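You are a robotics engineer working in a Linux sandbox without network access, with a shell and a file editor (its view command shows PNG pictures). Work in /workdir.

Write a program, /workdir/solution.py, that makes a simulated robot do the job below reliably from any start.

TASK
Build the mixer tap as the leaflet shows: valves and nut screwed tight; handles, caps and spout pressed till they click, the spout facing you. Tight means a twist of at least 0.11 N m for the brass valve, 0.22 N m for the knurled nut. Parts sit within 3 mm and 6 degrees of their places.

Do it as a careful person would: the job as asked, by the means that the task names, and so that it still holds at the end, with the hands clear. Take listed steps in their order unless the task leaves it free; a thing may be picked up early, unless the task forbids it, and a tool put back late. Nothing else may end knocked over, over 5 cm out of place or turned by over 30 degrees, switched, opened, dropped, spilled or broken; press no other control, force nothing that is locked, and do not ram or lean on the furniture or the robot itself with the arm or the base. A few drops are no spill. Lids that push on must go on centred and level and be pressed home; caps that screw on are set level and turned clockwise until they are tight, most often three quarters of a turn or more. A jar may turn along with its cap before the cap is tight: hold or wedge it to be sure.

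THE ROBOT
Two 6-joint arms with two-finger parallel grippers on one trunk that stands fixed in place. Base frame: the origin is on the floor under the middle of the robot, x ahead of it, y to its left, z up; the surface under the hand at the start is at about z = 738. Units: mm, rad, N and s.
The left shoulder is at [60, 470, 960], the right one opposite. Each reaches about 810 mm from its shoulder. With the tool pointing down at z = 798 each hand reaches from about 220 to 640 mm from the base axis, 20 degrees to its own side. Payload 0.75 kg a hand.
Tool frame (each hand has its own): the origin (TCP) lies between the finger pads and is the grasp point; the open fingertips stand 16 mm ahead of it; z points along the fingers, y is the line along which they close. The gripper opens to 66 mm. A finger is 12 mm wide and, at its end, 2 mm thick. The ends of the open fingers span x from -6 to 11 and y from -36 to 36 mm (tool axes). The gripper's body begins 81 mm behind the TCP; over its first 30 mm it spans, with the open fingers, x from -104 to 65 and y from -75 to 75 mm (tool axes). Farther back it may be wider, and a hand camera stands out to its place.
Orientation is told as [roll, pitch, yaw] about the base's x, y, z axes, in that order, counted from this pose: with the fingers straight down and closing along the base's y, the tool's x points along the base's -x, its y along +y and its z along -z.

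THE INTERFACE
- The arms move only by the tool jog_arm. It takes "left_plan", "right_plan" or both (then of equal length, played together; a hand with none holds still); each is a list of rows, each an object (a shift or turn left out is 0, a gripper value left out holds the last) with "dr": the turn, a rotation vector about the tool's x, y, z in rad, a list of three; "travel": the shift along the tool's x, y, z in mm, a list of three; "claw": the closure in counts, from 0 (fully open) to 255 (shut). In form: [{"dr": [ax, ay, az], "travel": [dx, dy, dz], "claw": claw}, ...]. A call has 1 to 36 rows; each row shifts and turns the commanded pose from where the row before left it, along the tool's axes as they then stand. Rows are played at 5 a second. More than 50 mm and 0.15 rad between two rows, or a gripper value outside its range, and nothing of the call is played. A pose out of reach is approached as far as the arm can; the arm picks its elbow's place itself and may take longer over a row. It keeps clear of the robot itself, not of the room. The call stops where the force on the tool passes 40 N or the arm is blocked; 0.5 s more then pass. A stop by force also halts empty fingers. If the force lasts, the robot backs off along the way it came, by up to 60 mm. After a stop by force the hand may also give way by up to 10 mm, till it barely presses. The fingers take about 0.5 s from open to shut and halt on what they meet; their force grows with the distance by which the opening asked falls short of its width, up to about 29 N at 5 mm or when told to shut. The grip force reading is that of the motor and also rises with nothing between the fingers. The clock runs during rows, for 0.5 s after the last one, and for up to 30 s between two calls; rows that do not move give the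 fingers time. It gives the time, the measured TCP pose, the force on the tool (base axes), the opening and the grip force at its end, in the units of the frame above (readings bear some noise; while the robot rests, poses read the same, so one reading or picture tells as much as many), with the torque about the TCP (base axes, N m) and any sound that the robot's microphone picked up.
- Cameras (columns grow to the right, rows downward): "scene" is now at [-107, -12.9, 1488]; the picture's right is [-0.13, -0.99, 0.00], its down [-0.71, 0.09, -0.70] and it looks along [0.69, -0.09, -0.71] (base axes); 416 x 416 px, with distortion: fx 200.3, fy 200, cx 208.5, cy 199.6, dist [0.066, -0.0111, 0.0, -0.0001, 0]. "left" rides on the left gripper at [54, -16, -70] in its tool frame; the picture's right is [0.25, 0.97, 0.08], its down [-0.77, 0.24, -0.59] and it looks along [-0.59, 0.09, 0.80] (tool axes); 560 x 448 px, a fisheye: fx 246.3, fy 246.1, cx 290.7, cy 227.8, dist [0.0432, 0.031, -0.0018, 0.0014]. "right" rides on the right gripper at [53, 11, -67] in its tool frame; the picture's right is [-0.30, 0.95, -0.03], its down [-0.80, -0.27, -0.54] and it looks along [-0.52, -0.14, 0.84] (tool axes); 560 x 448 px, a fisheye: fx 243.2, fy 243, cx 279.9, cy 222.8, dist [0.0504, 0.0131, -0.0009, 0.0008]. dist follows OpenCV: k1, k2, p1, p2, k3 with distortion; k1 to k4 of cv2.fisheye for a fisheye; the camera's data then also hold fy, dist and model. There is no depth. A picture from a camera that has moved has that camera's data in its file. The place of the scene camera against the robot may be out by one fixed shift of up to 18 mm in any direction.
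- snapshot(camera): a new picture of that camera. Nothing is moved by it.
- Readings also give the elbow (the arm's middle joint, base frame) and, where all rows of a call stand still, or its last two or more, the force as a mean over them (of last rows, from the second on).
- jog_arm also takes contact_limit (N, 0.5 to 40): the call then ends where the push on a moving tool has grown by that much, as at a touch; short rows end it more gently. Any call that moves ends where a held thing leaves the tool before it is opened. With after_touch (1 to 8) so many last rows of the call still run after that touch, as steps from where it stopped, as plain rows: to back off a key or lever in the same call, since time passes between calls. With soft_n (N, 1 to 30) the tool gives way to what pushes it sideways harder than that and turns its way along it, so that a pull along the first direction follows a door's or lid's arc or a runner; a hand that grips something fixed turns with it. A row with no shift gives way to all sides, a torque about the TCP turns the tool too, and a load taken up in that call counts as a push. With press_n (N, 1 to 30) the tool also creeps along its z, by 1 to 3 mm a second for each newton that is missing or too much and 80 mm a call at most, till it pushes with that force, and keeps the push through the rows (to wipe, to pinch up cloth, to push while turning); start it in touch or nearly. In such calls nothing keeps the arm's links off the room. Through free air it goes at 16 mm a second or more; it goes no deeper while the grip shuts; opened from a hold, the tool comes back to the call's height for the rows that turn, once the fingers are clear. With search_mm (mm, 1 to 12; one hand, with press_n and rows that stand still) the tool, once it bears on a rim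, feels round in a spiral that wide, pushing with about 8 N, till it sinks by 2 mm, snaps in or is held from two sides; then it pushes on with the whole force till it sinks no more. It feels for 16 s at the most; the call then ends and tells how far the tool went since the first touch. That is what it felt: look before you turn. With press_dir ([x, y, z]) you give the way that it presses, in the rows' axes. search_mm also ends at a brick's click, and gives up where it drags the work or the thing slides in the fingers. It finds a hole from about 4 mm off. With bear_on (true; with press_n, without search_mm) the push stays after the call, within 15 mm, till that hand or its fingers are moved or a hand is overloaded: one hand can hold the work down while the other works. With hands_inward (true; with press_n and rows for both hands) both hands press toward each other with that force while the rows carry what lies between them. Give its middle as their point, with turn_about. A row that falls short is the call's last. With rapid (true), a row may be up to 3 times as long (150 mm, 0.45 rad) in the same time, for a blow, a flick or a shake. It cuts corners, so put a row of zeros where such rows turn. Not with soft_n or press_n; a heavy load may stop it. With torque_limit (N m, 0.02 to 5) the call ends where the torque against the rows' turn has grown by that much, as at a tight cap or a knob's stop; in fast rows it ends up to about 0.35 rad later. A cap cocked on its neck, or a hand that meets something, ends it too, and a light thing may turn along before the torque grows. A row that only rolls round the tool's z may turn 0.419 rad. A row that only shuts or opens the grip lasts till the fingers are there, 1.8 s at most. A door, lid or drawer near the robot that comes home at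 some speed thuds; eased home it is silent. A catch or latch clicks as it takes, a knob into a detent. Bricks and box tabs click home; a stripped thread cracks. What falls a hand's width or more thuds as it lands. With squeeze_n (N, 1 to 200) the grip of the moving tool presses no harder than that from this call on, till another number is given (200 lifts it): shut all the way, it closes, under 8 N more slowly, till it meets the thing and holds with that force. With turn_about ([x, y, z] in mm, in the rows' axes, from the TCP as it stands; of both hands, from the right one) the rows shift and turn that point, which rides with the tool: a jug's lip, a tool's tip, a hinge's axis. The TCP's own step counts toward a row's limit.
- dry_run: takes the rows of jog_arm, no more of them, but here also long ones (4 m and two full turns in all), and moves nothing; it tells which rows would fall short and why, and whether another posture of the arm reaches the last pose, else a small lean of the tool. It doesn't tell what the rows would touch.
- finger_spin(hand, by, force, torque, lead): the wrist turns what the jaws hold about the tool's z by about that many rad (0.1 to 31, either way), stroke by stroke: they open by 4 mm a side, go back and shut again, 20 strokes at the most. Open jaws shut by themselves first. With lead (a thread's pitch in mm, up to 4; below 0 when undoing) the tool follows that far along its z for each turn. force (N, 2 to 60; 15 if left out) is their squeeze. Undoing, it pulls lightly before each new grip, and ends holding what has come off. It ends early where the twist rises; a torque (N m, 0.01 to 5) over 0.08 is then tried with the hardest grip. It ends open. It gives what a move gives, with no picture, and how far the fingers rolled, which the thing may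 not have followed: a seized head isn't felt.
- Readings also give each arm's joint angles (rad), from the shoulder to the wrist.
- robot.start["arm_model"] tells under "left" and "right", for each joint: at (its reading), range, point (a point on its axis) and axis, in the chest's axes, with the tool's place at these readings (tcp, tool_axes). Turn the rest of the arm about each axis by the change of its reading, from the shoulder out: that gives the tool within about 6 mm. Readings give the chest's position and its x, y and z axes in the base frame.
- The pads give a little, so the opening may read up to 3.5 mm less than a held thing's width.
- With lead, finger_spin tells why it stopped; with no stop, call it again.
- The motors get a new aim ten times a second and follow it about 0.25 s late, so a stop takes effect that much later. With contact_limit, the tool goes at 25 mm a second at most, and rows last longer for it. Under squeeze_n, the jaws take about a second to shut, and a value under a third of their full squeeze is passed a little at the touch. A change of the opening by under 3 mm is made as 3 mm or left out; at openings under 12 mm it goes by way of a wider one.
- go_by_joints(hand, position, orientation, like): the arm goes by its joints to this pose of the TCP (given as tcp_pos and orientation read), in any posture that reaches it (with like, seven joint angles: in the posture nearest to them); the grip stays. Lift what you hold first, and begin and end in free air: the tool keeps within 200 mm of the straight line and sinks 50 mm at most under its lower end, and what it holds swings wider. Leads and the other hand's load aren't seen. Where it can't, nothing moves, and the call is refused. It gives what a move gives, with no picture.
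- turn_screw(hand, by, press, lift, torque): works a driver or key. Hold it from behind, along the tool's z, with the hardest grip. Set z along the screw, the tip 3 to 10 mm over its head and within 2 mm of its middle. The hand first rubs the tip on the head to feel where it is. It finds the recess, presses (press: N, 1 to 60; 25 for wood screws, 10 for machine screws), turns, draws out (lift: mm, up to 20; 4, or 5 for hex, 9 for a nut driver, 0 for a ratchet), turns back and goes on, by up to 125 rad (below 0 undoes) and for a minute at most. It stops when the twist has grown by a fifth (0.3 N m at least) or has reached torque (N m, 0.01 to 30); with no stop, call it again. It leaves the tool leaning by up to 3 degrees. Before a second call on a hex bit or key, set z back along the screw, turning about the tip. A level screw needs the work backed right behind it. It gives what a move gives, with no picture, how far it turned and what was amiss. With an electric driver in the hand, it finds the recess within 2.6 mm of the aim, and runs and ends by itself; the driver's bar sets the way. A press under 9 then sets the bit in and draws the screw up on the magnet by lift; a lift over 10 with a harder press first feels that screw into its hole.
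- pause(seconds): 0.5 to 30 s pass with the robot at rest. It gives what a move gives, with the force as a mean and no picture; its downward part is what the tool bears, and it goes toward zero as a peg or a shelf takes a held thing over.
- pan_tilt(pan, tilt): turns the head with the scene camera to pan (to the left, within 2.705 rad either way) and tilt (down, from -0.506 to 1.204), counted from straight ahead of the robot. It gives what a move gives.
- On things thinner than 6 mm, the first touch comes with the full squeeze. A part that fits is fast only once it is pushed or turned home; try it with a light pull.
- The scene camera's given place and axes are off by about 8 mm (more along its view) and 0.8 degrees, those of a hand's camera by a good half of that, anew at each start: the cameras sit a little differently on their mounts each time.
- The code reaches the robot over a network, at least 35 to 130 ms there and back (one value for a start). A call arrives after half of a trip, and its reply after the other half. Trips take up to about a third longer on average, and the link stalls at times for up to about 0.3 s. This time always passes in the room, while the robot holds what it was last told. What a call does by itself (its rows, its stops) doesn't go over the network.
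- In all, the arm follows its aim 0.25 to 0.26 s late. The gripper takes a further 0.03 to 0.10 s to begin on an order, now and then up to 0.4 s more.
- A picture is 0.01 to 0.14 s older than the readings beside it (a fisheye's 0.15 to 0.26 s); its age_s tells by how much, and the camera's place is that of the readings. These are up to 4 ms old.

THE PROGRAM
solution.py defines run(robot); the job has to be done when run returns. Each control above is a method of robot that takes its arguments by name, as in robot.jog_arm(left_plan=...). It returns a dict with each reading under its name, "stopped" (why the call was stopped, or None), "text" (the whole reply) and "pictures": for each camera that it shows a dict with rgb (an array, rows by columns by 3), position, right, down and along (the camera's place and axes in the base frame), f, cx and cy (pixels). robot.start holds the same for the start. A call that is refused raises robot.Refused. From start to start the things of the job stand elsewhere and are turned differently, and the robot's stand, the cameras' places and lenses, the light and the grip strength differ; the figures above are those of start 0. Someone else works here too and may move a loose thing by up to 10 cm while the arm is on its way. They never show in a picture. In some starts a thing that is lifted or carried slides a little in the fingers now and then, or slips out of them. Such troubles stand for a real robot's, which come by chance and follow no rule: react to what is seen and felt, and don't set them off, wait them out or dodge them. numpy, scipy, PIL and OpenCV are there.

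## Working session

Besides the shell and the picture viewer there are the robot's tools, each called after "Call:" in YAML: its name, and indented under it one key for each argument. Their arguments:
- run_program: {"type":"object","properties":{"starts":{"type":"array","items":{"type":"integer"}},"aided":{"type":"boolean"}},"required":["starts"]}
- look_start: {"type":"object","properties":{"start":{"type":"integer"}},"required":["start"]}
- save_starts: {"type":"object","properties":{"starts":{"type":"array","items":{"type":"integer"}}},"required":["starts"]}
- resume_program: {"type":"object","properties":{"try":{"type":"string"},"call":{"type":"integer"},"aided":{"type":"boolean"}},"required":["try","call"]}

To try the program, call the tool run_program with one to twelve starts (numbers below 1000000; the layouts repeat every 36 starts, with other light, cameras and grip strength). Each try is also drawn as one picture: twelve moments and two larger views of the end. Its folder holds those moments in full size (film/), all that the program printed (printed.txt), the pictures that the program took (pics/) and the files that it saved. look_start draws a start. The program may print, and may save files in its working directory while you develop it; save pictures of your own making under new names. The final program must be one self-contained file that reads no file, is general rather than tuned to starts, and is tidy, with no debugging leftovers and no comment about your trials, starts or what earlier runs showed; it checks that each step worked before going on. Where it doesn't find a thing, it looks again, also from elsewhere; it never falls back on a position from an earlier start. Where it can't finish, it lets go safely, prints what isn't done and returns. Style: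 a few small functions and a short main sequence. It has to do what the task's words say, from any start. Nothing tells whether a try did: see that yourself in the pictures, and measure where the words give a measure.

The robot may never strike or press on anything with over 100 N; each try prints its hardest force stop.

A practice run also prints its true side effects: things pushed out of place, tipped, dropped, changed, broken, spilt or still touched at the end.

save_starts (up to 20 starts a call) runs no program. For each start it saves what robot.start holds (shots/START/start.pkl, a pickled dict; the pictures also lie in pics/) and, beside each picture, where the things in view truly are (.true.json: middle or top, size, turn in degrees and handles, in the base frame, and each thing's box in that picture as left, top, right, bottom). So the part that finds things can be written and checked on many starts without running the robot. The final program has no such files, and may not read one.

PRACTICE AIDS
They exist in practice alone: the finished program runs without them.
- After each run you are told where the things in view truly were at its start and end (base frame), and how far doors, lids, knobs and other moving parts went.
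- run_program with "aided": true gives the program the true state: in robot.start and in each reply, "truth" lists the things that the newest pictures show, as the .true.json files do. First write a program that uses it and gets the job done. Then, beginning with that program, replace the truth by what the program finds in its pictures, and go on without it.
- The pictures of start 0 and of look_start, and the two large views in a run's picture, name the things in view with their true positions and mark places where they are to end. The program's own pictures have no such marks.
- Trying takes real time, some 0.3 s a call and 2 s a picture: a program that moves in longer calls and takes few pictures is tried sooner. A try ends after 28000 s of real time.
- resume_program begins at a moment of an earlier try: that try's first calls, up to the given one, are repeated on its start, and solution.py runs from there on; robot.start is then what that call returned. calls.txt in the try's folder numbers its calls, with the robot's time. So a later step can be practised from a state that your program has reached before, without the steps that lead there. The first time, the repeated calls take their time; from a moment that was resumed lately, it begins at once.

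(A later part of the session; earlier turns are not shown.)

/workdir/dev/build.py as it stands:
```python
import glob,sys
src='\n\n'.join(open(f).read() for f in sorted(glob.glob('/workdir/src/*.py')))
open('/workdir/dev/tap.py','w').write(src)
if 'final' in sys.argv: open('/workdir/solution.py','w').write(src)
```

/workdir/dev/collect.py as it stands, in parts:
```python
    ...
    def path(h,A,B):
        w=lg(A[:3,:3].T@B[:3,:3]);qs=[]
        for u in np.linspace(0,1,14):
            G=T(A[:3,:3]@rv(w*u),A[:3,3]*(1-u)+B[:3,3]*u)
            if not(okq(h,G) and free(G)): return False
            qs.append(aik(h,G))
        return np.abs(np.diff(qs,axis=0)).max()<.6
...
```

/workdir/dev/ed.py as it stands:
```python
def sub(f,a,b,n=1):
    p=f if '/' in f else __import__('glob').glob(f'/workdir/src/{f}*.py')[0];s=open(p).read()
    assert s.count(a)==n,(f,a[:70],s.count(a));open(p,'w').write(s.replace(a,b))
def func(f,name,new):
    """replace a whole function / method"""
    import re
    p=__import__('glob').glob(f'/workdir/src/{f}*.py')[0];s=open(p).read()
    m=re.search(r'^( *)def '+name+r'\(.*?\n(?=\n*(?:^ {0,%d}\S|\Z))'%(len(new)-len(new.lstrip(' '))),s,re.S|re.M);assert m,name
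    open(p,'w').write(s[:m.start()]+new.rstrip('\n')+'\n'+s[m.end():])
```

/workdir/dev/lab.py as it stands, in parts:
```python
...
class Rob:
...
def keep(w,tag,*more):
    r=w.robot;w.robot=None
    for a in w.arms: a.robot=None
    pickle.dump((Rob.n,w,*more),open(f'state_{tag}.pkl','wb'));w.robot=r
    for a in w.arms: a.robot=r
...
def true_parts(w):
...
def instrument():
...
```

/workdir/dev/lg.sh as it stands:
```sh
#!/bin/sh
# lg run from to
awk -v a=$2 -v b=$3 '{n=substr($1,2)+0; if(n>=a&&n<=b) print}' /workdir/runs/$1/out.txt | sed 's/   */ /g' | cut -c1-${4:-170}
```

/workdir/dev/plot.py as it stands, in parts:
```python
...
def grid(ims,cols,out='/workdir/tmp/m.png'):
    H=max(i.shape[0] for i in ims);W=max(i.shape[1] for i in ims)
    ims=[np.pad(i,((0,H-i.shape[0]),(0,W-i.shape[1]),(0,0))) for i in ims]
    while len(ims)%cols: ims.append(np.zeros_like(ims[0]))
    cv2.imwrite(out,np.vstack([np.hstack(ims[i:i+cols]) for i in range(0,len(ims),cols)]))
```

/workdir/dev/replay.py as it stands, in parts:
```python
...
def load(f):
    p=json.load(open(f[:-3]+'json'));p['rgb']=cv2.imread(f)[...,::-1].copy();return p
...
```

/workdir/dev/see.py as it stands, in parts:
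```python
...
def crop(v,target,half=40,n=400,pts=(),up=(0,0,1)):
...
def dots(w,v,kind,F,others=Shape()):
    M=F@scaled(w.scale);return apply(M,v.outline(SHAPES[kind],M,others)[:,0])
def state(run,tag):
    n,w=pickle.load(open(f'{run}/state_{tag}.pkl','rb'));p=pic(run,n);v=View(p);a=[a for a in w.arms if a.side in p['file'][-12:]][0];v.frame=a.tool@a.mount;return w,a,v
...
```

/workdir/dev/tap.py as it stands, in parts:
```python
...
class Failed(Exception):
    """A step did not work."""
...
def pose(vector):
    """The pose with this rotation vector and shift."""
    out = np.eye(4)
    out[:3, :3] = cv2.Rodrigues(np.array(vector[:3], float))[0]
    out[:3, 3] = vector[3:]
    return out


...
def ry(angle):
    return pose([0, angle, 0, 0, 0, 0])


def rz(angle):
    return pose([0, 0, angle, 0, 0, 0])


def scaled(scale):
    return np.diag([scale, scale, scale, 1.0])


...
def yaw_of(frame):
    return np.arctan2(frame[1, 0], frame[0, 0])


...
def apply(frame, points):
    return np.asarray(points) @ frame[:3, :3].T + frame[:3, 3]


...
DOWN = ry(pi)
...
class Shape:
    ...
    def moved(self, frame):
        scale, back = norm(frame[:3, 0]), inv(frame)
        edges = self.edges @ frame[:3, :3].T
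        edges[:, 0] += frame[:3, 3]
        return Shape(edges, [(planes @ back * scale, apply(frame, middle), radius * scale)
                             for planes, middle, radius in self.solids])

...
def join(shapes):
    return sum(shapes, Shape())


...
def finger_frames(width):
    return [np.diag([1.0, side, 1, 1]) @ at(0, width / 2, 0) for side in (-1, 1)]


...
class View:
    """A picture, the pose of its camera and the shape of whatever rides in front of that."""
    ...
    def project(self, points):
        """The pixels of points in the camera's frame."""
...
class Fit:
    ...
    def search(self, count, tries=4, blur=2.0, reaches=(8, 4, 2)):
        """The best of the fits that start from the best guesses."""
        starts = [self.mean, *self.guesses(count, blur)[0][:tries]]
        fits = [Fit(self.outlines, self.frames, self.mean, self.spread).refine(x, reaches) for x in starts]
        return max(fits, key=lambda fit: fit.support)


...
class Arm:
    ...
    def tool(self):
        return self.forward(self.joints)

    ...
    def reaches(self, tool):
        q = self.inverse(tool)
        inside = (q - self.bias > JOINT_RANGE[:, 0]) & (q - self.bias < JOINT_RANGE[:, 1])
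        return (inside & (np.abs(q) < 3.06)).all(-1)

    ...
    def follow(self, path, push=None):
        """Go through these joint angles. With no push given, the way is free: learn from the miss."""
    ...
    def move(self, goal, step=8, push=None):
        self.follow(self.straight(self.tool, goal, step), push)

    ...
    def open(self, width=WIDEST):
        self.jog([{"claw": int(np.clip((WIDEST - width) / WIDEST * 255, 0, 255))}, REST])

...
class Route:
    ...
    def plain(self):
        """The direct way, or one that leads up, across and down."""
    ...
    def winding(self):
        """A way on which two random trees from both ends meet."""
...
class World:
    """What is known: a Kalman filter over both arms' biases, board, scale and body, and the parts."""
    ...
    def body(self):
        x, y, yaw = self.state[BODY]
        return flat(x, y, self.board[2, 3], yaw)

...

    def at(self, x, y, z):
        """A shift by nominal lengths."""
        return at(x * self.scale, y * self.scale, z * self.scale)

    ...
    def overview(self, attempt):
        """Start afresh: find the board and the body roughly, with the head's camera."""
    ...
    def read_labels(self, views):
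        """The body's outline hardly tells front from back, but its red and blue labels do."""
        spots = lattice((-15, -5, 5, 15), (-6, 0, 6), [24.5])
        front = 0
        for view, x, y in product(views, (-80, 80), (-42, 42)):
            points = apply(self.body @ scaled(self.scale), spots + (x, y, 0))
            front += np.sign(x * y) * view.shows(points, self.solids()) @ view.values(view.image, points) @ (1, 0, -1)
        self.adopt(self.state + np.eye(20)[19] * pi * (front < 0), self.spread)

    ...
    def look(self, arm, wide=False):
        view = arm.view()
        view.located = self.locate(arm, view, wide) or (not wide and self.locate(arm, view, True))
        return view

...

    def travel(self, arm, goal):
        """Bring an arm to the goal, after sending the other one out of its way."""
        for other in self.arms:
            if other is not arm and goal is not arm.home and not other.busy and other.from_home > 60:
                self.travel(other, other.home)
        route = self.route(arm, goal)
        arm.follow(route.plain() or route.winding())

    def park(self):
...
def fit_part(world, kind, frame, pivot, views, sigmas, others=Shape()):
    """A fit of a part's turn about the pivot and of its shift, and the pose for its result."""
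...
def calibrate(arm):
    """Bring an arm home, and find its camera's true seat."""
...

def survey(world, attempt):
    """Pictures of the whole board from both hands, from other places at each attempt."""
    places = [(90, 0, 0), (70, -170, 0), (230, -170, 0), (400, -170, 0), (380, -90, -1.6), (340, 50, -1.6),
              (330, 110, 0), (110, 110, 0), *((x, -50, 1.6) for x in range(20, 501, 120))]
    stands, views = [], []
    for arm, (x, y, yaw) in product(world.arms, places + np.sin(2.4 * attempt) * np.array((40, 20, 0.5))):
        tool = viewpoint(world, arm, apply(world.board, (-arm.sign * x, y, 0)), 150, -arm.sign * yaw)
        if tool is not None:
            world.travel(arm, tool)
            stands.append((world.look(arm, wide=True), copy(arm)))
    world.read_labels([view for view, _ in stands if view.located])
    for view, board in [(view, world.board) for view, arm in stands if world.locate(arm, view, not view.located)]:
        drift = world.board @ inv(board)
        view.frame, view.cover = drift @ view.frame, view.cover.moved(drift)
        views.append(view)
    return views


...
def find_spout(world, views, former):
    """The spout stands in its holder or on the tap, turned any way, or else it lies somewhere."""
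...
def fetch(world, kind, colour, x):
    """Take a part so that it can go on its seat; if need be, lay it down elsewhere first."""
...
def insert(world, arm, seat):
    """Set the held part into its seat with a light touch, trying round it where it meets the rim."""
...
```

View /workdir/tmp/m.png

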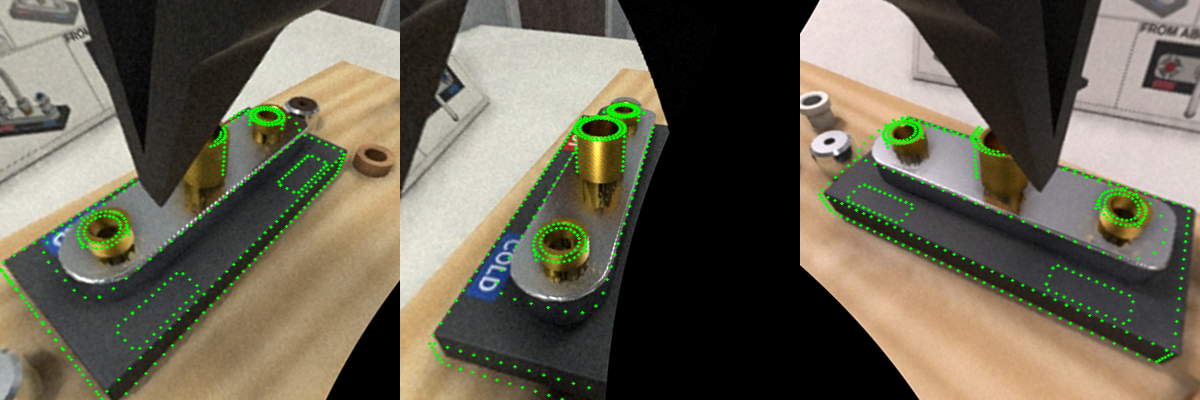

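```bash
cd /workdir && python - <<'E'
import sys;sys.path.insert(0,'dev')
from ed import *
sub('e','front += np.sign(x * y) *','front -= np.sign(x) *')
E
dev/lg.sh 038_start116 785 822; dev/lg.sh 038_start116 884 915; dev/lg.sh 038_start116 1010 1045;  dev/lg.sh 038_start116 1712 1741 | grep -v survey; echo; dev/lg.sh 038_start124 831 869; echo; dev/lg.sh 038_start140 856 900
```

```text
[785] refit 0.74 cap [ 79.7 -0.7 110. ] y105 t0.9 T[ 80.2 -0.4 109.2] y18 t0
[785] level 1.21 True
[785] == spout 0 t 1558.0
[785] pick right cost 1.35 leans 4 0 spout [363.8 1.6 2.7] y68 t3.5 T[409.1 -24.4 -2.1] y66 t3
[788] refit 0.54 spout [363.6 -1.3 2.4] y65 t2.8 T[409.1 -24.4 -2.1] y66 t3
[790] refit 0.49 spout [364.1 -1.2 2.3] y63 t2.7 T[409.1 -24.4 -2.1] y66 t3
[793] shut 17.0 32.9 [2. 1.4 8.4]
[794] got -0.5 [-0.1 -2.3 0. -0.1 0.1 -0.2]
[797] hold 0.6 0.7 [ -0.8 1. 126.4] spout [ 1.4 2.2 132.7] y2 t0.5 T[ 2.1 -45. 133.1] y3 t1
[799] hold 0.6 0.7 [ -0.6 1. 126.1] spout [ 1.3 1.3 100.4] y0 t0.3 T[ 1. -45.9 99.8] y1 t1
[811] lower 0.08 of 25.48 [-2.3 -4. 6.5] spout [ 0.1 0.5 69.6] y0 t0.3 T[ 0.9 -47. 69.7] y1 t0
[812] hold 0.61 0.69 [ -1.7 1.7 126.3] spout [ 0.6 -0.6 69.1] y1 t0.6 T[ 0.9 -47. 69.7] y1 t0
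[818] push False [-3.3 -4.1 17.7] spout [ 4.2 -6.5 51.3] y1 t2.4 T[ 5.9 -49.4 66.6] y7 t2
[818] relax from [-3.3 -4.1 17.7] 0.04 17.2
[822] refit 0.53 spout [-1.3 -2.3 60.7] y5 t0.9 T[ 6. -48.4 67.6] y8 t1
[822] level -7.78 False
[822] !! Trouble: the spout is not home.
[886] refit 0.53 spout [-1.9 -5.2 60.8] y6 t0.5 T[ 6. -48.4 67.6] y8 t1
[888] refit 0.58 spout [-3.2 -6.9 60.8] y5 t1.2 T[ 6. -48.4 67.6] y8 t1
[891] shut 17.2 32.8 [-2.6 -3.1 -0.2]
[892] got -0.29 [-0.8 0.4 3.6 0.1 0.4 0.1]
[894] hold 0.55 0.66 [-17.2 0.6 119.7] spout [ 0.4 -1.9 142.2] y0 t0.7 T[ 1.1 -43.9 145.6] y1 t2
[896] hold 0.6 0.66 [-17.2 1.2 120.8] spout [ 1.7 -0.5 96.6] y-1 t0.6 T[ 1.1 -43.9 100.9] y1 t3
[901] lower 16.29 of 25.47 [-0.1 -0.7 9.3] spout [ 0.4 2.2 86.5] y-0 t0.5 T[ 1.1 -43.9 92.6] y1 t2
[903] hold 0.61 0.67 [-18.9 1.4 121.8] spout [ 0.3 -0.3 112.4] y-0 t0.2 T[ 1.1 -43.9 119.6] y1 t2
[905] hold 0.62 0.67 [-19.3 1.5 122. ] spout [ 0.2 -0.6 99.3] y0 t0.3 T[ 1.1 -43.9 106.1] y2 t2
[912] lower 14.4 of 25.47 [-3.3 -5.3 6.2] spout [-0. 3.7 84.5] y0 t0.8 T[ 1.2 -41.8 94.6] y2 t1
[914] hold 0.56 0.67 [-18.3 2.2 121.5] spout [ 1.3 3.6 113.1] y1 t1.0 T[ 1.2 -42.8 121.7] y2 t1
[1012] refit 0.55 spout [ 0.6 -4.1 63.9] y1 t0.7 T[ -0.3 -49. 67.6] y1 t1
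[1014] refit 0.52 spout [-0.7 -5.7 64. ] y2 t0.4 T[ -0.3 -49. 67.6] y1 t1
[1017] shut 17.2 32.9 [-2.1 -3.3 1.3]
[1018] got -0.29 [ 0. 0.1 1.5 -0. -0. -0.1]
[1020] hold 0.55 0.67 [-17.8 0.5 122.9] spout [ 0.8 -2.6 131.6] y1 t0.9 T[ -1. -43.7 136.2] y-1 t1
[1022] hold 0.58 0.67 [-17.5 1. 122. ] spout [ 0.1 -0. 102.6] y1 t0.6 T[ -1.9 -41.6 106.1] y-2 t1
[1028] lower 20.46 of 25.46 [ 0.6 2.1 10.9] spout [-2.3 1.9 90.8] y0 t0.7 T[ -2.9 -41.5 93.6] y-3 t2
[1030] hold 0.58 0.67 [-17.2 1.1 121.4] spout [ -3. 2.7 123.9] y0 t0.6 T[ -3.9 -40.4 125.8] y-3 t2
[1032] hold 0.57 0.66 [-17.3 1.3 121.5] spout [ -1.3 0.2 100.6] y0 t0.1 T[ -3. -42.5 103. ] y-4 t1
[1040] lower 20.8 of 25.46 [ 0.9 3. 12.3] spout [-2. 1.4 91.2] y0 t0.5 T[ -3. -42.5 94.6] y-4 t1
[1042] hold 0.57 0.66 [-17. 1.1 121.3] spout [ -2.7 2.3 120.8] y0 t0.6 T[ -3.9 -41.4 122.7] y-3 t2
[1044] hold 0.57 0.66 [-17.1 1.3 121.4] spout [ -0.3 0.6 101.8] y0 t0.1 T[ -1.9 -42.6 104. ] y-4 t2
[1712] found 13 spo0(BAD d352 t3) cpu 7
[1712] == spout 0 t 3323.6
[1712] pick right cost 1.18 leans 15 15 spout [ 2.2 -6.7 63.9] y2 t0.4 T[ 522.3 -104.3 38.5] y-54 t5
[1712] got 0.0 [ 0. -0. 0. -0. -0. 0.]
[1714] hold 0.43 0.66 [-31.4 -3.9 111.9] spout [ -4.2 -4.6 131.7] y-1 t1.2 T[ 0.4 -38.6 120.6] y-2 t10
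[1716] hold 0.44 0.67 [-31.6 -4.1 111.4] spout [ -1.5 0.7 103.6] y-1 t0.6 T[ 1.8 -34.5 91.5] y-2 t11
[1725] lower -5.01 of 25.47 [ 1. -0.7 0.3] spout [ 1.4 0.4 64.3] y-0 t0.2 T[ 4. -32.6 48.9] y-2 t13
[1726] hold 0.49 0.66 [-29.1 -2.9 111.3] spout [ 2.4 2.4 65.2] y0 t0.9 T[ 4. -32.6 48.9] y-2 t13
[1731] push False [-5.8 -2.5 16.9] spout [ 3.6 -3.1 53.7] y0 t1.3 T[ 3.7 -36.7 41.6] y-2 t17
[1731] relax from [-5.8 -2.5 16.9] 0.05 17.2
[1735] refit 0.31 spout [ 1.7 -0.8 69.1] y1 t1.2 T[22.4 7.8 11.4] y-22 t84
[1740] !! Trouble: the spout is not in its seat.

[831] refit 0.82 cap [ 79.1 -0.4 110.7] y75 t0.6 T[ 80.2 -0.3 108.9] y-19 t0
[831] level 1.9 True
[831] == spout 0 t 1703.6
[831] pick right cost 1.97 leans 3 0 spout [332.4 7.2 2. ] y-4 t2.9 T[327.5 -44.1 -3.1] y-6 t3
[834] refit 0.6 spout [334.2 5.2 1.9] y-6 t3.6 T[327.5 -44.1 -3.1] y-6 t3
[836] refit 0.55 spout [336.1 7.4 1.8] y-6 t3.7 T[327.5 -44.1 -3.1] y-6 t3
[841] shut 17.5 31.2 [ 1.6 -0.8 0.4]
[842] got -0.25 [-0.1 1.2 2.6 0.1 -0. -0.1]
[845] hold 0.63 0.72 [ 4.5 0.4 125.5] spout [ -2.8 -2.7 133.3] y-0 t1.2 T[ -4.4 -49.5 133.6] y0 t1
[847] hold 0.65 0.72 [ 4.5 0.3 125.3] spout [ 0.2 -3. 101.7] y0 t0.1 T[ -0.4 -48.3 101.7] y1 t1
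[858] lower -1.04 of 25.84 [ 2.7 2.3 15.2] spout [-0.5 0.6 68.5] y-0 t0.1 T[ -0.5 -45.3 68.9] y1 t2
[859] hold 0.59 0.72 [ 3.8 0.4 125.2] spout [-0.2 -0.2 68.7] y0 t0.5 T[ -0.5 -45.3 68.9] y1 t2
[865] push False [ 1.3 2. 20.4] spout [ 3.2 -6. 59.9] y0 t1.5 T[ 1.7 -48.3 67.8] y2 t1
[865] relax from [ 1.3 2. 20.4] -0.04 17.5
[869] refit 0.56 spout [ 0.1 -0.6 67. ] y2 t0.3 T[ 1.7 -48.3 67.8] y2 t1
[869] level -1.48 False
[869] !! Trouble: the spout is not home.

[856] refit 0.78 cap [ 79.6 -0.2 109.9] y105 t0.4 T[ 79.6 -1. 108.2] y-215 t0
[856] level 1.1 True
[856] == spout 0 t 1687.8
[856] pick right cost 1.43 leans 4 0 spout [312.8 -65.6 2.3] y65 t3.6 T[-360.7 86.5 -3. ] y-118 t3
[859] refit 0.55 spout [315.7 -65. 2. ] y62 t2.2 T[-360.7 86.5 -3. ] y-118 t3
[863] refit 0.54 spout [315. -64.8 2. ] y61 t2.1 T[-360.7 86.5 -3. ] y-118 t3
[868] shut 17.6 33.2 [ 0. -1.7 4.4]
[869] got -0.4 [-0.2 0.1 1. -0. 0.1 -0. ]
[872] hold 0.46 0.68 [ 3.4 -1.1 129.8] spout [ 1.5 0.7 122.8] y-0 t0.3 T[ -1. 44.1 115.3] y-181 t5
[874] hold 0.46 0.69 [ 3.2 -0.7 129.9] spout [ 0.2 -1.5 99.4] y0 t0.4 T[ 0.3 45.9 93.1] y-180 t4
[879] lower 23.82 of 26.21 [ 2.2 1.9 12.6] spout [ 0.1 1.8 93.6] y-0 t0.6 T[ 0. 43.9 88. ] y-181 t4
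[881] hold 0.54 0.69 [ 7.4 -0.6 131.4] spout [ 0.9 4. 120.1] y-2 t1.7 T[ -0.8 45.1 115.3] y-181 t5
[883] hold 0.57 0.69 [ 6.8 -0.1 133. ] spout [ 0.2 -1.6 96. ] y0 t0.5 T[-0.7 46.1 96.1] y-180 t3
[888] lower 20.2 of 26.21 [-6.7 -3.3 4.5] spout [-0.5 -1.2 89.9] y0 t0.1 T[-0.5 47.1 89. ] y-180 t4
[890] hold 0.58 0.69 [ 8.7 -1.3 133.2] spout [ -0.9 -1.1 118.1] y-0 t0.8 T[ -0.4 48.1 116.3] y-180 t4
[892] hold 0.59 0.7 [ 8.5 -1.2 133.4] spout [ 1.6 -0.7 100.4] y0 t0.3 T[ -1.7 46.2 100.2] y-179 t3
[899] lower 19.77 of 26.21 [-6.3 -3.2 5.9] spout [ 0.2 -0.3 89.5] y-0 t0.3 T[-0.7 46.1 89. ] y-180 t3
```

```bash
cd /workdir && export OMP_NUM_THREADS=1 OPENBLAS_NUM_THREADS=1; cat > tmp/a.py <<'E'
import sys;sys.path.insert(0,'/workdir/dev')
from det import *
ims=[];cr=[]
for r,n in (('038_start140',874),('038_start140',892),('038_start116',1032)):
    w,a,v=state('/workdir/runs/'+r,n);F=a.tool@a.hold;D=dots(w,v,'spout',F)
    im=np.clip(v.lens['rgb'][...,::-1]*(225/np.percentile(v.lens['rgb'],97)),0,255).astype('u1').copy()
    for p in v.project(apply(inv(v.frame),D)): cv2.circle(im,tuple(p.round().astype(int)),0,(0,255,0),1)
    ims.append(im[:,60:500]);cr.append(crop(v,apply(F,(0,0,20)),45,440,[D[::2]]))
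grid(ims+cr,3)
E
python tmp/a.py
```

```text
(no output)
```

View /workdir/tmp/m.png

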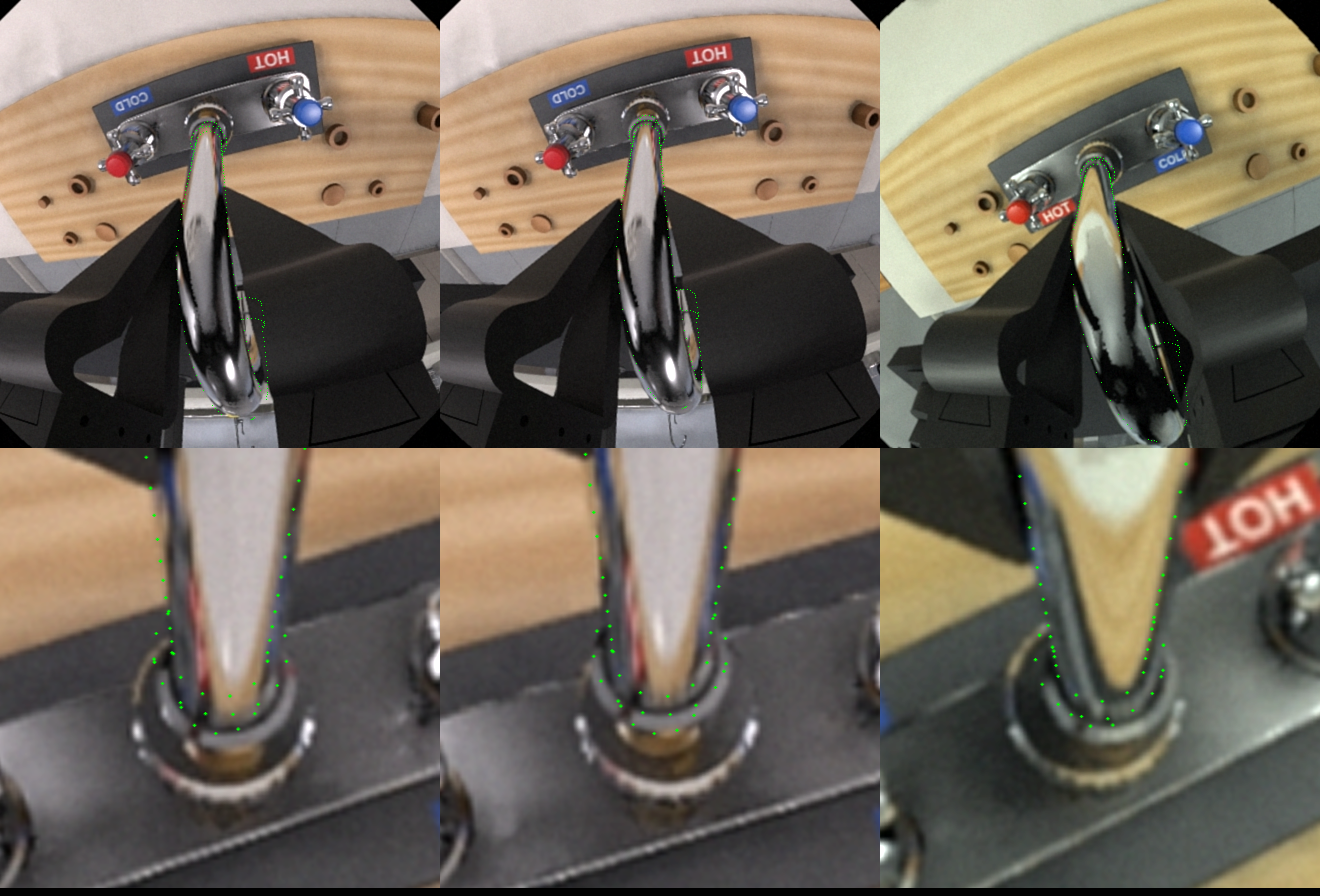

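```bash
cd /workdir && export OMP_NUM_THREADS=1 OPENBLAS_NUM_THREADS=1; cat > tmp/e.py <<'E'
import sys,re;sys.path.insert(0,'dev')
from ed import *
sub('e','''    def at(self, x, y, z):''','''    def other(self, arm):
        return self.arms[arm is self.arms[0]]

    def at(self, x, y, z):''')
func('e','travel','''    def travel(self, arm, goal):
        """Bring an arm to the goal, after sending the other one out of its way."""
        other = self.other(arm)
        if goal is not arm.home and not other.busy and other.from_home > 60:
            self.travel(other, other.home)
        route = self.route(arm, goal)
        arm.follow(route.plain() or route.winding())
''')
sub('f','''def survey(world, attempt):''','''def stand_by(world, arm):
    """Bring a hand to where it sees the tap from its own side, out of the other one's way."""
    ahead = np.arctan2(*(world.body[:3, 3] - arm.shoulder)[1::-1])
    ahead = -arm.sign * np.clip(-arm.sign * ahead, 0.85, 1.1)
    for away, lean in product((230, 290, 350), (0.4, 0.1, 0.7)):
        tool = at(*world.body[:3, 3]) @ rz(ahead) @ at(-away, 0, 210) @ ry(-lean) @ DOWN
        path = arm.reaches(tool) and world.route(arm, tool).plain()
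        if path:
            arm.follow(path)
            return
    raise Failed("no hand can watch the tap")


def survey(world, attempt):''')
E
python tmp/e.py && python dev/build.py; cat > solution.py <<'E'
import sys;sys.path.insert(0,'/workdir/dev')
import lab,tap
from tap import *
def run(robot):
    lab.instrument();w=tap.World(lab.Rob(robot))
    for a in w.arms: tap.calibrate(a)
    w.overview(0);V=tap.survey(w,0);w.parts=[];tap.find_spout(w,V,[]);w.berth=w.board;s=w.parts[0]
    w.parts+=[p for p in lab.true_parts(w) if p.kind!='spout']
    arm,seat=tap.fetch(w,'spout','chrome',0);hold=arm.hold;o=w.other(arm)
    goal=lambda h:at(0,0,h)@w.body@seat@inv(hold)
    w.travel(arm,goal(60));tap.stand_by(w,o)
    for h in (60,30,45,30):
        arm.move(goal(h));V=[w.look(o),w.look(arm)]
        lab.keep(w,f'sp{lab.Rob.n}',[(v.lens,v.frame,v.cover,v.located) for v in V],lab.Rob.truth)
E
```

```text
(no output)
```

Call:
run_program:
  starts: [116,137,108,92,59]
  aided: true

```text
start 116: the program ran to its end; ended at 141 s after 93 calls; force stops 0; side effects: tap pipe is still touched; picture: runs/039_start116/film.png
truly, at the start (base frame, mm): tap body middle [463.0, -92.0, 785.0], turned -87.0 degrees; trim ring middle [373.0, 75.0, 756.0], turned -91.0 degrees; valve cover middle [567.0, -94.0, 758.0], turned -30.0 degrees; trim ring middle [369.0, -290.0, 756.0], turned -91.0 degrees; valve cover middle [410.0, 234.0, 758.0], turned 41.0 degrees; nylon bush middle [354.0, 229.0, 758.0], turned 106.0 degrees; brass valve middle [584.0, -172.0, 755.0], turned -2.0 degrees; cross handle middle [426.0, -336.0, 756.0], turned 64.0 degrees; red cap middle [374.0, 152.0, 759.0], turned -91.0 degrees; brass valve middle [307.0, -445.0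, 746.0], turned 76.0 degrees; cross handle middle [521.0, -331.0, 756.0], turned -126.0 degrees; blue cap middle [368.0, -367.0, 759.0], turned -91.0 degrees; knurled nut middle [490.0, 127.0, 756.0], turned -111.0 degrees; curved spout middle [429.0, -440.0, 834.0], turned -91.0 degrees; tap parts board middle [462.0, -109.0, 753.0], turned -91.0 degrees
truly, at the end (base frame, mm): tap body middle [461.0, -92.0, 785.0], turned -87.0 degrees; trim ring middle [372.0, 75.0, 756.0], turned -91.0 degrees; valve cover middle [565.0, -95.0, 758.0], turned -30.0 degrees; trim ring middle [366.0, -290.0, 756.0], turned -91.0 degrees; valve cover middle [409.0, 234.0, 758.0], turned 41.0 degrees; nylon bush middle [353.0, 230.0, 758.0], turned 106.0 degrees; brass valve middle [581.0, -173.0, 755.0], turned -2.0 degrees; cross handle middle [423.0, -336.0, 756.0], turned 64.0 degrees; red cap middle [373.0, 152.0, 759.0], turned -91.0 degrees; brass valve middle [303.0, -444.0, 746.0], turned 76.0 degrees; cross handle middle [517.0, -332.0, 756.0], turned -127.0 degrees; blue cap middle [365.0, -367.0, 759.0], turned -91.0 degrees; knurled nut middle [489.0, 127.0, 756.0], turned -112.0 degrees; curved spout middle [417.0, -92.0, 935.0], turned -89.0 degrees; tap parts board middle [460.0, -109.0, 753.0], turned -91.0 degrees; tap leaflet middle [786.0, -127.0, 865.0], turned -94.0 degrees

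start 137: the program ran to its end; ended at 146 s after 94 calls; force stops 0; side effects: tap pipe is still touched; picture: runs/039_start137/film.png
truly, at the start (base frame, mm): tap body middle [401.0, -27.0, 788.0], turned -101.0 degrees; trim ring middle [399.0, 159.0, 759.0], turned -92.0 degrees; valve cover middle [601.0, 5.0, 761.0], turned -154.0 degrees; trim ring middle [386.0, -206.0, 759.0], turned -92.0 degrees; valve cover middle [545.0, -275.0, 761.0], turned 0.0 degrees; nylon bush middle [424.0, 266.0, 761.0], turned 70.0 degrees; brass valve middle [502.0, 190.0, 758.0], turned 20.0 degrees; cross handle middle [565.0, 252.0, 759.0], turned -101.0 degrees; red cap middle [402.0, 236.0, 762.0], turned -132.0 degrees; brass valve middle [342.0, -342.0, 758.0], turned -54.0 degrees; cross handle middle [609.0, -143.0, 759.0], turned -53.0 degrees; blue cap middle [383.0, -283.0, 762.0], turned -92.0 degrees; knurled nut middle [531.0, 339.0, 759.0], turned -96.0 degrees; curved spout middle [442.0, -357.0, 837.0], turned -92.0 degrees; tap parts board middle [484.0, -27.0, 756.0], turned -92.0 degrees
truly, at the end (base frame, mm): tap body middle [400.0, -27.0, 788.0], turned -101.0 degrees; trim ring middle [399.0, 159.0, 759.0], turned -92.0 degrees; valve cover middle [600.0, 4.0, 761.0], turned -154.0 degrees; trim ring middle [384.0, -206.0, 759.0], turned -92.0 degrees; valve cover middle [543.0, -276.0, 761.0], turned 0.0 degrees; nylon bush middle [423.0, 265.0, 761.0], turned 70.0 degrees; brass valve middle [501.0, 190.0, 758.0], turned 20.0 degrees; cross handle middle [565.0, 252.0, 759.0], turned -101.0 degrees; red cap middle [402.0, 236.0, 762.0], turned -132.0 degrees; brass valve middle [339.0, -342.0, 758.0], turned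 -54.0 degrees; cross handle middle [607.0, -144.0, 759.0], turned -54.0 degrees; blue cap middle [381.0, -283.0, 762.0], turned -92.0 degrees; knurled nut middle [531.0, 338.0, 759.0], turned -96.0 degrees; curved spout middle [356.0, -19.0, 937.0], turned -101.0 degrees; tap parts board middle [482.0, -27.0, 756.0], turned -92.0 degrees; tap leaflet middle [777.0, -72.0, 869.0], turned -89.0 degrees

start 108: the program ran to its end; ended at 151 s after 95 calls; force stops 0; side effects: tap pipe is still touched; picture: runs/039_start108/film.png
truly, at the start (base frame, mm): tap body middle [472.0, -117.0, 791.0], turned -107.0 degrees; trim ring middle [416.0, 85.0, 762.0], turned -97.0 degrees; valve cover middle [610.0, -61.0, 763.0], turned 89.0 degrees; trim ring middle [374.0, -277.0, 762.0], turned -97.0 degrees; valve cover middle [523.0, -340.0, 763.0], turned -20.0 degrees; nylon bush middle [483.0, 225.0, 763.0], turned -135.0 degrees; brass valve middle [381.0, -39.0, 761.0], turned -107.0 degrees; cross handle middle [555.0, 133.0, 762.0], turned -59.0 degrees; red cap middle [425.0, 161.0, 764.0], turned -97.0 degrees; brass valve middle [606.0, 28.0, 761.0], turned 46.0 degrees; cross handle middle [571.0, -233.0, 762.0], turned 132.0 degrees; blue cap middle [365.0, -353.0, 764.0], turned -97.0 degrees; knurled nut middle [508.0, 257.0, 762.0], turned 158.0 degrees; curved spout middle [418.0, -431.0, 840.0], turned -97.0 degrees; tap parts board middle [485.0, -106.0, 759.0], turned -97.0 degrees
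truly, at the end (base frame, mm): tap body middle [470.0, -117.0, 791.0], turned -108.0 degrees; trim ring middle [415.0, 85.0, 762.0], turned -97.0 degrees; valve cover middle [609.0, -62.0, 763.0], turned 89.0 degrees; trim ring middle [372.0, -276.0, 762.0], turned -97.0 degrees; valve cover middle [521.0, -340.0, 763.0], turned -20.0 degrees; nylon bush middle [483.0, 225.0, 763.0], turned -136.0 degrees; brass valve middle [379.0, -39.0, 761.0], turned -108.0 degrees; cross handle middle [555.0, 132.0, 762.0], turned -60.0 degrees; red cap middle [424.0, 161.0, 764.0], turned -97.0 degrees; brass valve middle [605.0, 28.0, 761.0], turned 46.0 degrees; cross handle middle [569.0, -233.0, 762.0], turned 132.0 degrees; blue cap middle [363.0, -352.0, 764.0], turned -97.0 degrees; knurled nut middle [507.0, 257.0, 762.0], turned 158.0 degrees; curved spout middle [429.0, -104.0, 936.0], turned -108.0 degrees; tap parts board middle [484.0, -106.0, 759.0], turned -97.0 degrees; tap leaflet middle [786.0, -192.0, 871.0], turned -87.0 degrees

start 92: the program ran to its end; ended at 153 s after 96 calls; force stops 0; side effects: tap pipe is still touched; picture: runs/039_start92/film.png
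truly, at the start (base frame, mm): tap body middle [440.0, -63.0, 794.0], turned -83.0 degrees; trim ring middle [331.0, 120.0, 765.0], turned -87.0 degrees; valve cover middle [528.0, 76.0, 766.0], turned 97.0 degrees; trim ring middle [353.0, -245.0, 765.0], turned -87.0 degrees; valve cover middle [397.0, -311.0, 766.0], turned 175.0 degrees; nylon bush middle [377.0, 168.0, 766.0], turned 138.0 degrees; brass valve middle [302.0, -3.0, 763.0], turned 16.0 degrees; cross handle middle [332.0, 275.0, 765.0], turned 163.0 degrees; red cap middle [326.0, 197.0, 767.0], turned -87.0 degrees; brass valve middle [294.0, -90.0, 763.0], turned -49.0 degrees; cross handle middle [550.0, -102.0, 765.0], turned -93.0 degrees; blue cap middle [357.0, -322.0, 767.0], turned -87.0 degrees; knurled nut middle [485.0, 341.0, 759.0], turned 75.0 degrees; curved spout middle [423.0, -391.0, 843.0], turned -87.0 degrees; tap parts board middle [433.0, -57.0, 761.0], turned -87.0 degrees
truly, at the end (base frame, mm): tap body middle [439.0, -63.0, 794.0], turned -83.0 degrees; trim ring middle [330.0, 120.0, 765.0], turned -87.0 degrees; valve cover middle [527.0, 75.0, 766.0], turned 97.0 degrees; trim ring middle [350.0, -245.0, 765.0], turned -87.0 degrees; valve cover middle [394.0, -312.0, 766.0], turned 175.0 degrees; nylon bush middle [377.0, 168.0, 766.0], turned 137.0 degrees; brass valve middle [300.0, -3.0, 763.0], turned 16.0 degrees; cross handle middle [332.0, 275.0, 765.0], turned 163.0 degrees; red cap middle [326.0, 197.0, 767.0], turned -87.0 degrees; brass valve middle [293.0, -90.0, 763.0], turned -50.0 degrees; cross handle middle [548.0, -103.0, 765.0], turned -93.0 degrees; blue cap middle [355.0, -322.0, 767.0], turned -87.0 degrees; knurled nut middle [485.0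, 341.0, 758.0], turned 75.0 degrees; curved spout middle [391.0, -70.0, 922.0], turned -82.0 degrees; tap parts board middle [431.0, -58.0, 761.0], turned -87.0 degrees; tap leaflet middle [734.0, 75.0, 874.0], turned -93.0 degrees

start 59: the program ran to its end; ended at 146 s after 93 calls; force stops 0; side effects: tap pipe is still touched; picture: runs/039_start59/film.png
truly, at the start (base frame, mm): tap body middle [402.0, -37.0, 790.0], turned -86.0 degrees; trim ring middle [298.0, 130.0, 761.0], turned -86.0 degrees; valve cover middle [522.0, -63.0, 762.0], turned 170.0 degrees; trim ring middle [326.0, -237.0, 761.0], turned -86.0 degrees; valve cover middle [313.0, -125.0, 762.0], turned 117.0 degrees; nylon bush middle [487.0, 227.0, 762.0], turned -33.0 degrees; brass valve middle [312.0, 42.0, 759.0], turned -167.0 degrees; cross handle middle [385.0, 366.0, 749.0], turned -40.0 degrees; red cap middle [293.0, 207.0, 763.0], turned -42.0 degrees; brass valve middle [510.0, -112.0, 759.0], turned 102.0 degrees; cross handle middle [540.0, -279.0, 761.0], turned 61.0 degrees; blue cap middle [331.0, -315.0, 763.0], turned 166.0 degrees; knurled nut middle [290.0, 335.0, 756.0], turned 112.0 degrees; curved spout middle [399.0, -383.0, 839.0], turned -86.0 degrees; tap parts board middle [404.0, -47.0, 757.0], turned -86.0 degrees; tap leaflet middle [745.0, -40.0, 870.0], turned -91.0 degrees
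truly, at the end (base frame, mm): tap body middle [401.0, -38.0, 790.0], turned -86.0 degrees; trim ring middle [298.0, 130.0, 761.0], turned -86.0 degrees; valve cover middle [521.0, -63.0, 762.0], turned 170.0 degrees; trim ring middle [324.0, -237.0, 761.0], turned -86.0 degrees; valve cover middle [312.0, -125.0, 762.0], turned 117.0 degrees; nylon bush middle [486.0, 227.0, 762.0], turned -33.0 degrees; brass valve middle [312.0, 42.0, 759.0], turned -167.0 degrees; cross handle middle [385.0, 366.0, 749.0], turned -40.0 degrees; red cap middle [292.0, 207.0, 763.0], turned -42.0 degrees; brass valve middle [509.0, -112.0, 759.0], turned 102.0 degrees; cross handle middle [538.0, -279.0, 761.0], turned 61.0 degrees; blue cap middle [330.0, -315.0, 763.0], turned 165.0 degrees; knurled nut middle [290.0, 335.0, 756.0], turned 112.0 degrees; curved spout middle [354.0, -41.0, 935.0], turned -86.0 degrees; tap parts board middle [403.0, -47.0, 757.0], turned -86.0 degrees; tap leaflet middle [745.0, -40.0, 870.0], turned -91.0 degrees
```

```bash
cd /workdir && export OMP_NUM_THREADS=1 OPENBLAS_NUM_THREADS=1; cat > tmp/hold.py <<'E'
import sys;sys.path.insert(0,'/workdir/dev')
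from det import *
rg=np.random.default_rng(0);ims=[];E={}
for f in sorted(glob.glob('/workdir/runs/039_*/state_sp*.pkl')):
    n,w,V,T=pickle.load(open(f,'rb'));a=[a for a in w.arms if a.held][0]
    b=[t for t in T if t['name']=='tap body'][0];t=[t for t in T if t['name']=='curved spout'][0]
    B=inv(at(*b['centre'][:2],b['foot_top_z'][0])@rz(np.radians(b['yaw'])));true=np.r_[apply(B,[*t['centre'][:2],t['foot_top_z'][0]]),t['yaw']-b['yaw'],t['tilt']]
    vs=[]
    for l,F,c,ok in V:
        v=View(l);v.frame=inv(a.tool)@F;v.cover=join(FINGER_SOLID.moved(fr@at(dx,0,.5)) for fr in finger_frames(a.width) for dx in(-1,1));vs.append(v)
    def match(views,frame,*rounds):
        for s in rounds:
            fit,placed=fit_part(w,'spout',frame,PINCH,views,s);fit=fit.search(3000,3,1.5,(4,2));frame=placed(fit.x)
        return fit.support,frame
    fine, wide = (0.012, 0.015, 0.02, 1, 0.5, 1), (0.02, 0.1, 0.1, 4, 0.5, 4)
    for k in range(2):
        h=at(*PINCH)@pose(rg.normal(size=6)*(0.005,.06,.05,3,.3,4)*k)@inv(at(*PINCH))@a.hold
        R={'none':(0,h),'own':match(vs[1:],h,wide,fine),'side':match(vs[:1],h,wide,fine),'both':match(vs,h,wide,fine)}
        R['side+both']=match(vs,R['side'][1],fine)
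        for name,(s,H) in R.items():
            M=inv(w.body)@a.tool@H;e=np.r_[apply(M@scaled(w.scale),(0,-47,93.5))[:2],M[2,3],np.degrees(yaw_of(M)),np.degrees(np.arccos(M[2,2]))]-true
            E.setdefault((name,k),[]).append(np.r_[e,s])
    if len(E['own',0])%8==2:
        v=View(V[0][0]);v.frame=V[0][1];F=a.tool@R['side'][1];ims.append(crop(v,apply(F,(0,-40,70)),130,440,[dots(w,v,'spout',F)[::2]]))
for k,e in E.items(): e=np.array(e);print(k,'mean',e.mean(0),'max',np.abs(e).max(0)[:5],e[:,5].min().round(2))
grid(ims,3)
E
python tmp/hold.py
```

```text
('none', 0) mean [ 0.1  -0.04  2.79  0.06 -1.59  0.  ] max [ 2.03  3.7  18.36  2.08  2.92] 0.0
('own', 0) mean [ 0.52 -0.71  1.73  0.58  0.38  0.61] max [ 6.05  4.32 16.34  7.23  3.8 ] 0.51
('side', 0) mean [1.78 1.58 1.94 1.49 0.32 0.58] max [ 9.11  3.43 14.23  7.9   3.21] 0.43
('both', 0) mean [0.72 0.5  2.17 0.44 0.11 0.57] max [ 3.42  1.98 15.79  4.09  3.79] 0.44
('side+both', 0) mean [0.78 0.88 2.06 0.42 0.08 0.55] max [ 8.26  2.18 14.34  6.67  3.66] 0.43
('none', 1) mean [0.28 0.54 2.81 0.28 1.32 0.  ] max [ 4.11  9.32 22.71  5.06  4.88] 0.0
('own', 1) mean [ 0.84 -0.6   1.71  1.02  0.17  0.6 ] max [ 8.69  4.52 15.66 10.73  5.03] 0.54
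('side', 1) mean [1.97 1.23 0.84 1.7  0.17 0.59] max [ 7.72  3.18 14.56  6.29  2.62] 0.44
('both', 1) mean [ 1.03 -0.06  1.65  1.    0.06  0.56] max [ 7.09  4.69 13.41  8.75  5.92] 0.39
('side+both', 1) mean [ 1.3   0.68  0.75  0.88 -0.08  0.58] max [ 7.47  2.28 14.34  5.73  2.35] 0.45
```

View /workdir/tmp/m.png

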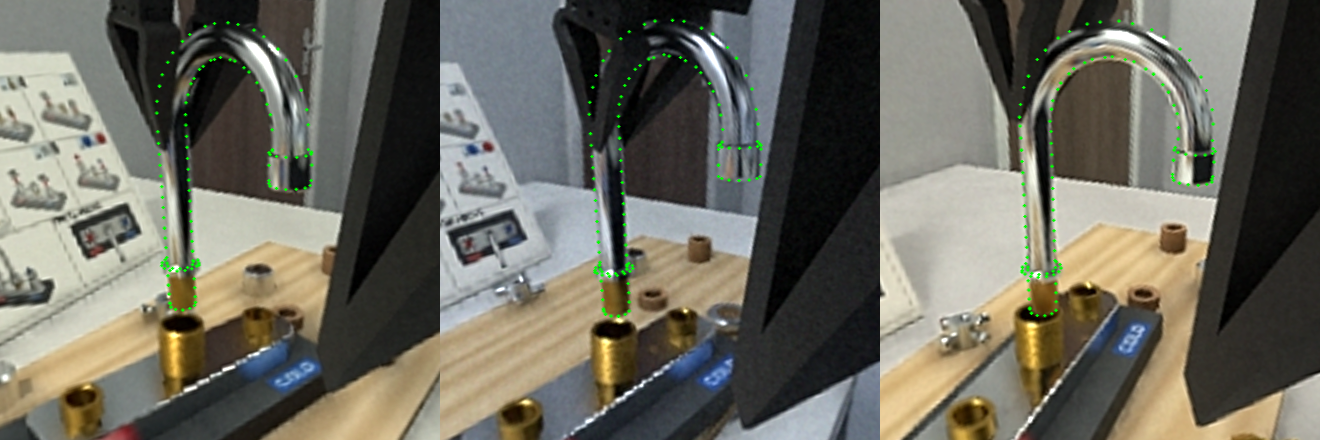

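```bash
cd /workdir && export OMP_NUM_THREADS=1 OPENBLAS_NUM_THREADS=1; cat >> tmp/hold.py <<'E'
np.set_printoptions(precision=1)
for i,f in enumerate(sorted(glob.glob('/workdir/runs/039_*/state_sp*.pkl'))): print(f[23:26],*[' '.join(f'{x:4.1f}' for x in E[k,0][i][:5])+f' {E[k,0][i][5]*100:.0f} |' for k in('none','own','side','both')])
E
sed -i 's/^for k,e in E.items.*//' tmp/hold.py; python tmp/hold.py
```

```text
108 -0.3 -2.5 -0.5 -0.5 -0.6 0 | -1.7 -2.7 -0.9 -1.4 -0.0 59 | -0.3 -0.3  1.5 -1.4 -0.2 61 | -0.1  0.0  0.8 -0.8 -0.5 58 |
108 -0.5 -2.1 -1.0  0.3 -0.5 0 | -1.2 -2.0 -1.7 -0.6  0.8 62 |  1.6  2.2 -0.1  2.0  1.0 63 |  0.3  0.3 -0.2  0.2  0.1 60 |
108 -0.0 -2.3 -1.6 -0.1 -0.9 0 | -1.1 -2.5 -2.0 -0.9  0.3 59 |  2.0  1.6 -0.7  1.7  0.7 63 |  0.6 -0.4 -0.7 -0.0 -0.6 58 |
108 -0.0 -1.4 -1.0  0.1 -0.8 0 | -0.8 -1.5 -1.7 -0.5  0.5 62 |  2.0  2.3 -0.3  1.8  0.5 62 |  0.8  0.6 -0.2  0.2 -0.4 61 |
116  1.6 -0.9  0.1  1.6 -1.9 0 |  0.9 -0.9  0.6  0.7 -0.4 67 |  2.8  2.8  0.6  1.5  0.0 62 |  0.1  0.6 -1.1 -0.5  0.9 56 |
116  1.9  0.4 -0.8  1.2 -1.7 0 |  1.1 -0.5 -0.2  0.0 -1.0 60 |  4.3  3.4 -1.1  2.5  0.3 61 |  1.1  1.6 -1.6 -0.2  0.8 59 |
116  2.0  0.2  0.3  2.0 -1.9 0 |  2.4 -0.1 -0.2  2.6 -0.8 61 |  3.7  2.8  0.3  2.4 -0.3 61 |  0.9  1.1  0.2  0.4 -0.1 61 |
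116  1.2 -0.1 -0.4  2.1 -1.6 0 |  0.3 -4.3 -0.7  1.5 -1.0 60 |  3.9  2.0 -0.7  3.7 -0.3 60 |  0.9  0.5 -0.3  1.3 -0.4 60 |
137  0.4 -1.1 -1.7 -0.5 -1.8 0 | -0.0 -0.1 -0.0 -0.5 -0.2 66 |  1.1  0.8 -0.1  0.5 -0.7 59 |  0.1 -0.1 -0.1 -0.5 -0.4 61 |
137  0.3 -1.1 -1.9  0.2 -2.6 0 |  0.1  0.0 -0.9  0.2 -0.5 65 |  2.7  2.0 -1.6  3.1 -0.9 60 | -0.1  0.1 -0.6  0.2 -1.0 59 |
137  0.1 -2.1 -1.3 -0.5 -2.7 0 | -0.4 -0.9  0.4 -0.5 -1.2 66 |  0.8  0.2 -0.2  0.5 -1.1 61 | -0.1 -0.8 -0.1 -0.5 -1.0 62 |
137  0.1 -1.3 -1.5  0.1 -2.7 0 | -0.1 -0.2 -0.4  0.1 -0.6 64 |  2.4  1.8 -1.2  2.8 -0.8 60 | -0.2 -0.1 -0.3  0.1 -0.8 60 |
59/  0.2  0.4 -0.9  0.2 -0.7 0 | -0.1 -0.3 -1.8 -0.4  1.3 64 |  5.3  1.8 -0.1  4.8  1.2 62 |  0.3  0.4  0.3 -0.2 -0.0 59 |
59/  1.0 -0.3 -1.1  0.1 -0.6 0 | -2.8 -0.9 -4.8 -5.0  0.6 56 |  9.1  1.9 -1.4  7.9  3.0 64 |  1.2  0.1  0.0 -0.1  0.1 57 |
59/  0.7  0.2 -1.1  0.8  0.1 0 |  0.5 -0.6 -2.2  0.3  2.3 63 |  4.5  1.7 -0.6  3.9  2.2 62 |  0.7  0.7 -0.2  0.3  0.8 59 |
59/  0.4  0.4 -1.1  0.0 -0.7 0 |  0.2 -0.6 -3.5 -0.5  0.7 59 |  3.4  1.3 -2.3  3.6 -0.3 61 |  0.3  1.0 -0.4 -0.5 -0.3 58 |
92/ -1.8  2.6 18.0 -1.8 -1.9 0 |  0.2 -0.8 15.2  0.4 -0.1 51 | -7.1  0.2  9.8 -6.5  3.2 48 |  1.1 -0.1 15.8  1.4 -0.2 44 |
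92/ -2.0  3.4 17.4 -1.8 -2.7 0 |  4.7  2.3 11.3  5.7  3.8 54 | -0.1  1.6 13.7  0.3 -1.5 43 |  3.4  2.0  9.8  4.1  3.8 47 |
92/ -1.5  3.0 17.5 -1.2 -2.7 0 |  2.3 -0.0 16.3  3.2 -0.1 53 | -5.6  0.2  9.2 -4.9  1.5 49 |  0.3  0.4 14.9  0.6 -1.4 47 |
92/ -1.5  3.7 18.4 -1.1 -2.9 0 |  6.0  2.6 12.0  7.2  3.0 60 | -1.0  1.5 14.2 -0.4 -1.3 44 |  2.8  2.0  7.3  3.1  2.6 50 |
```

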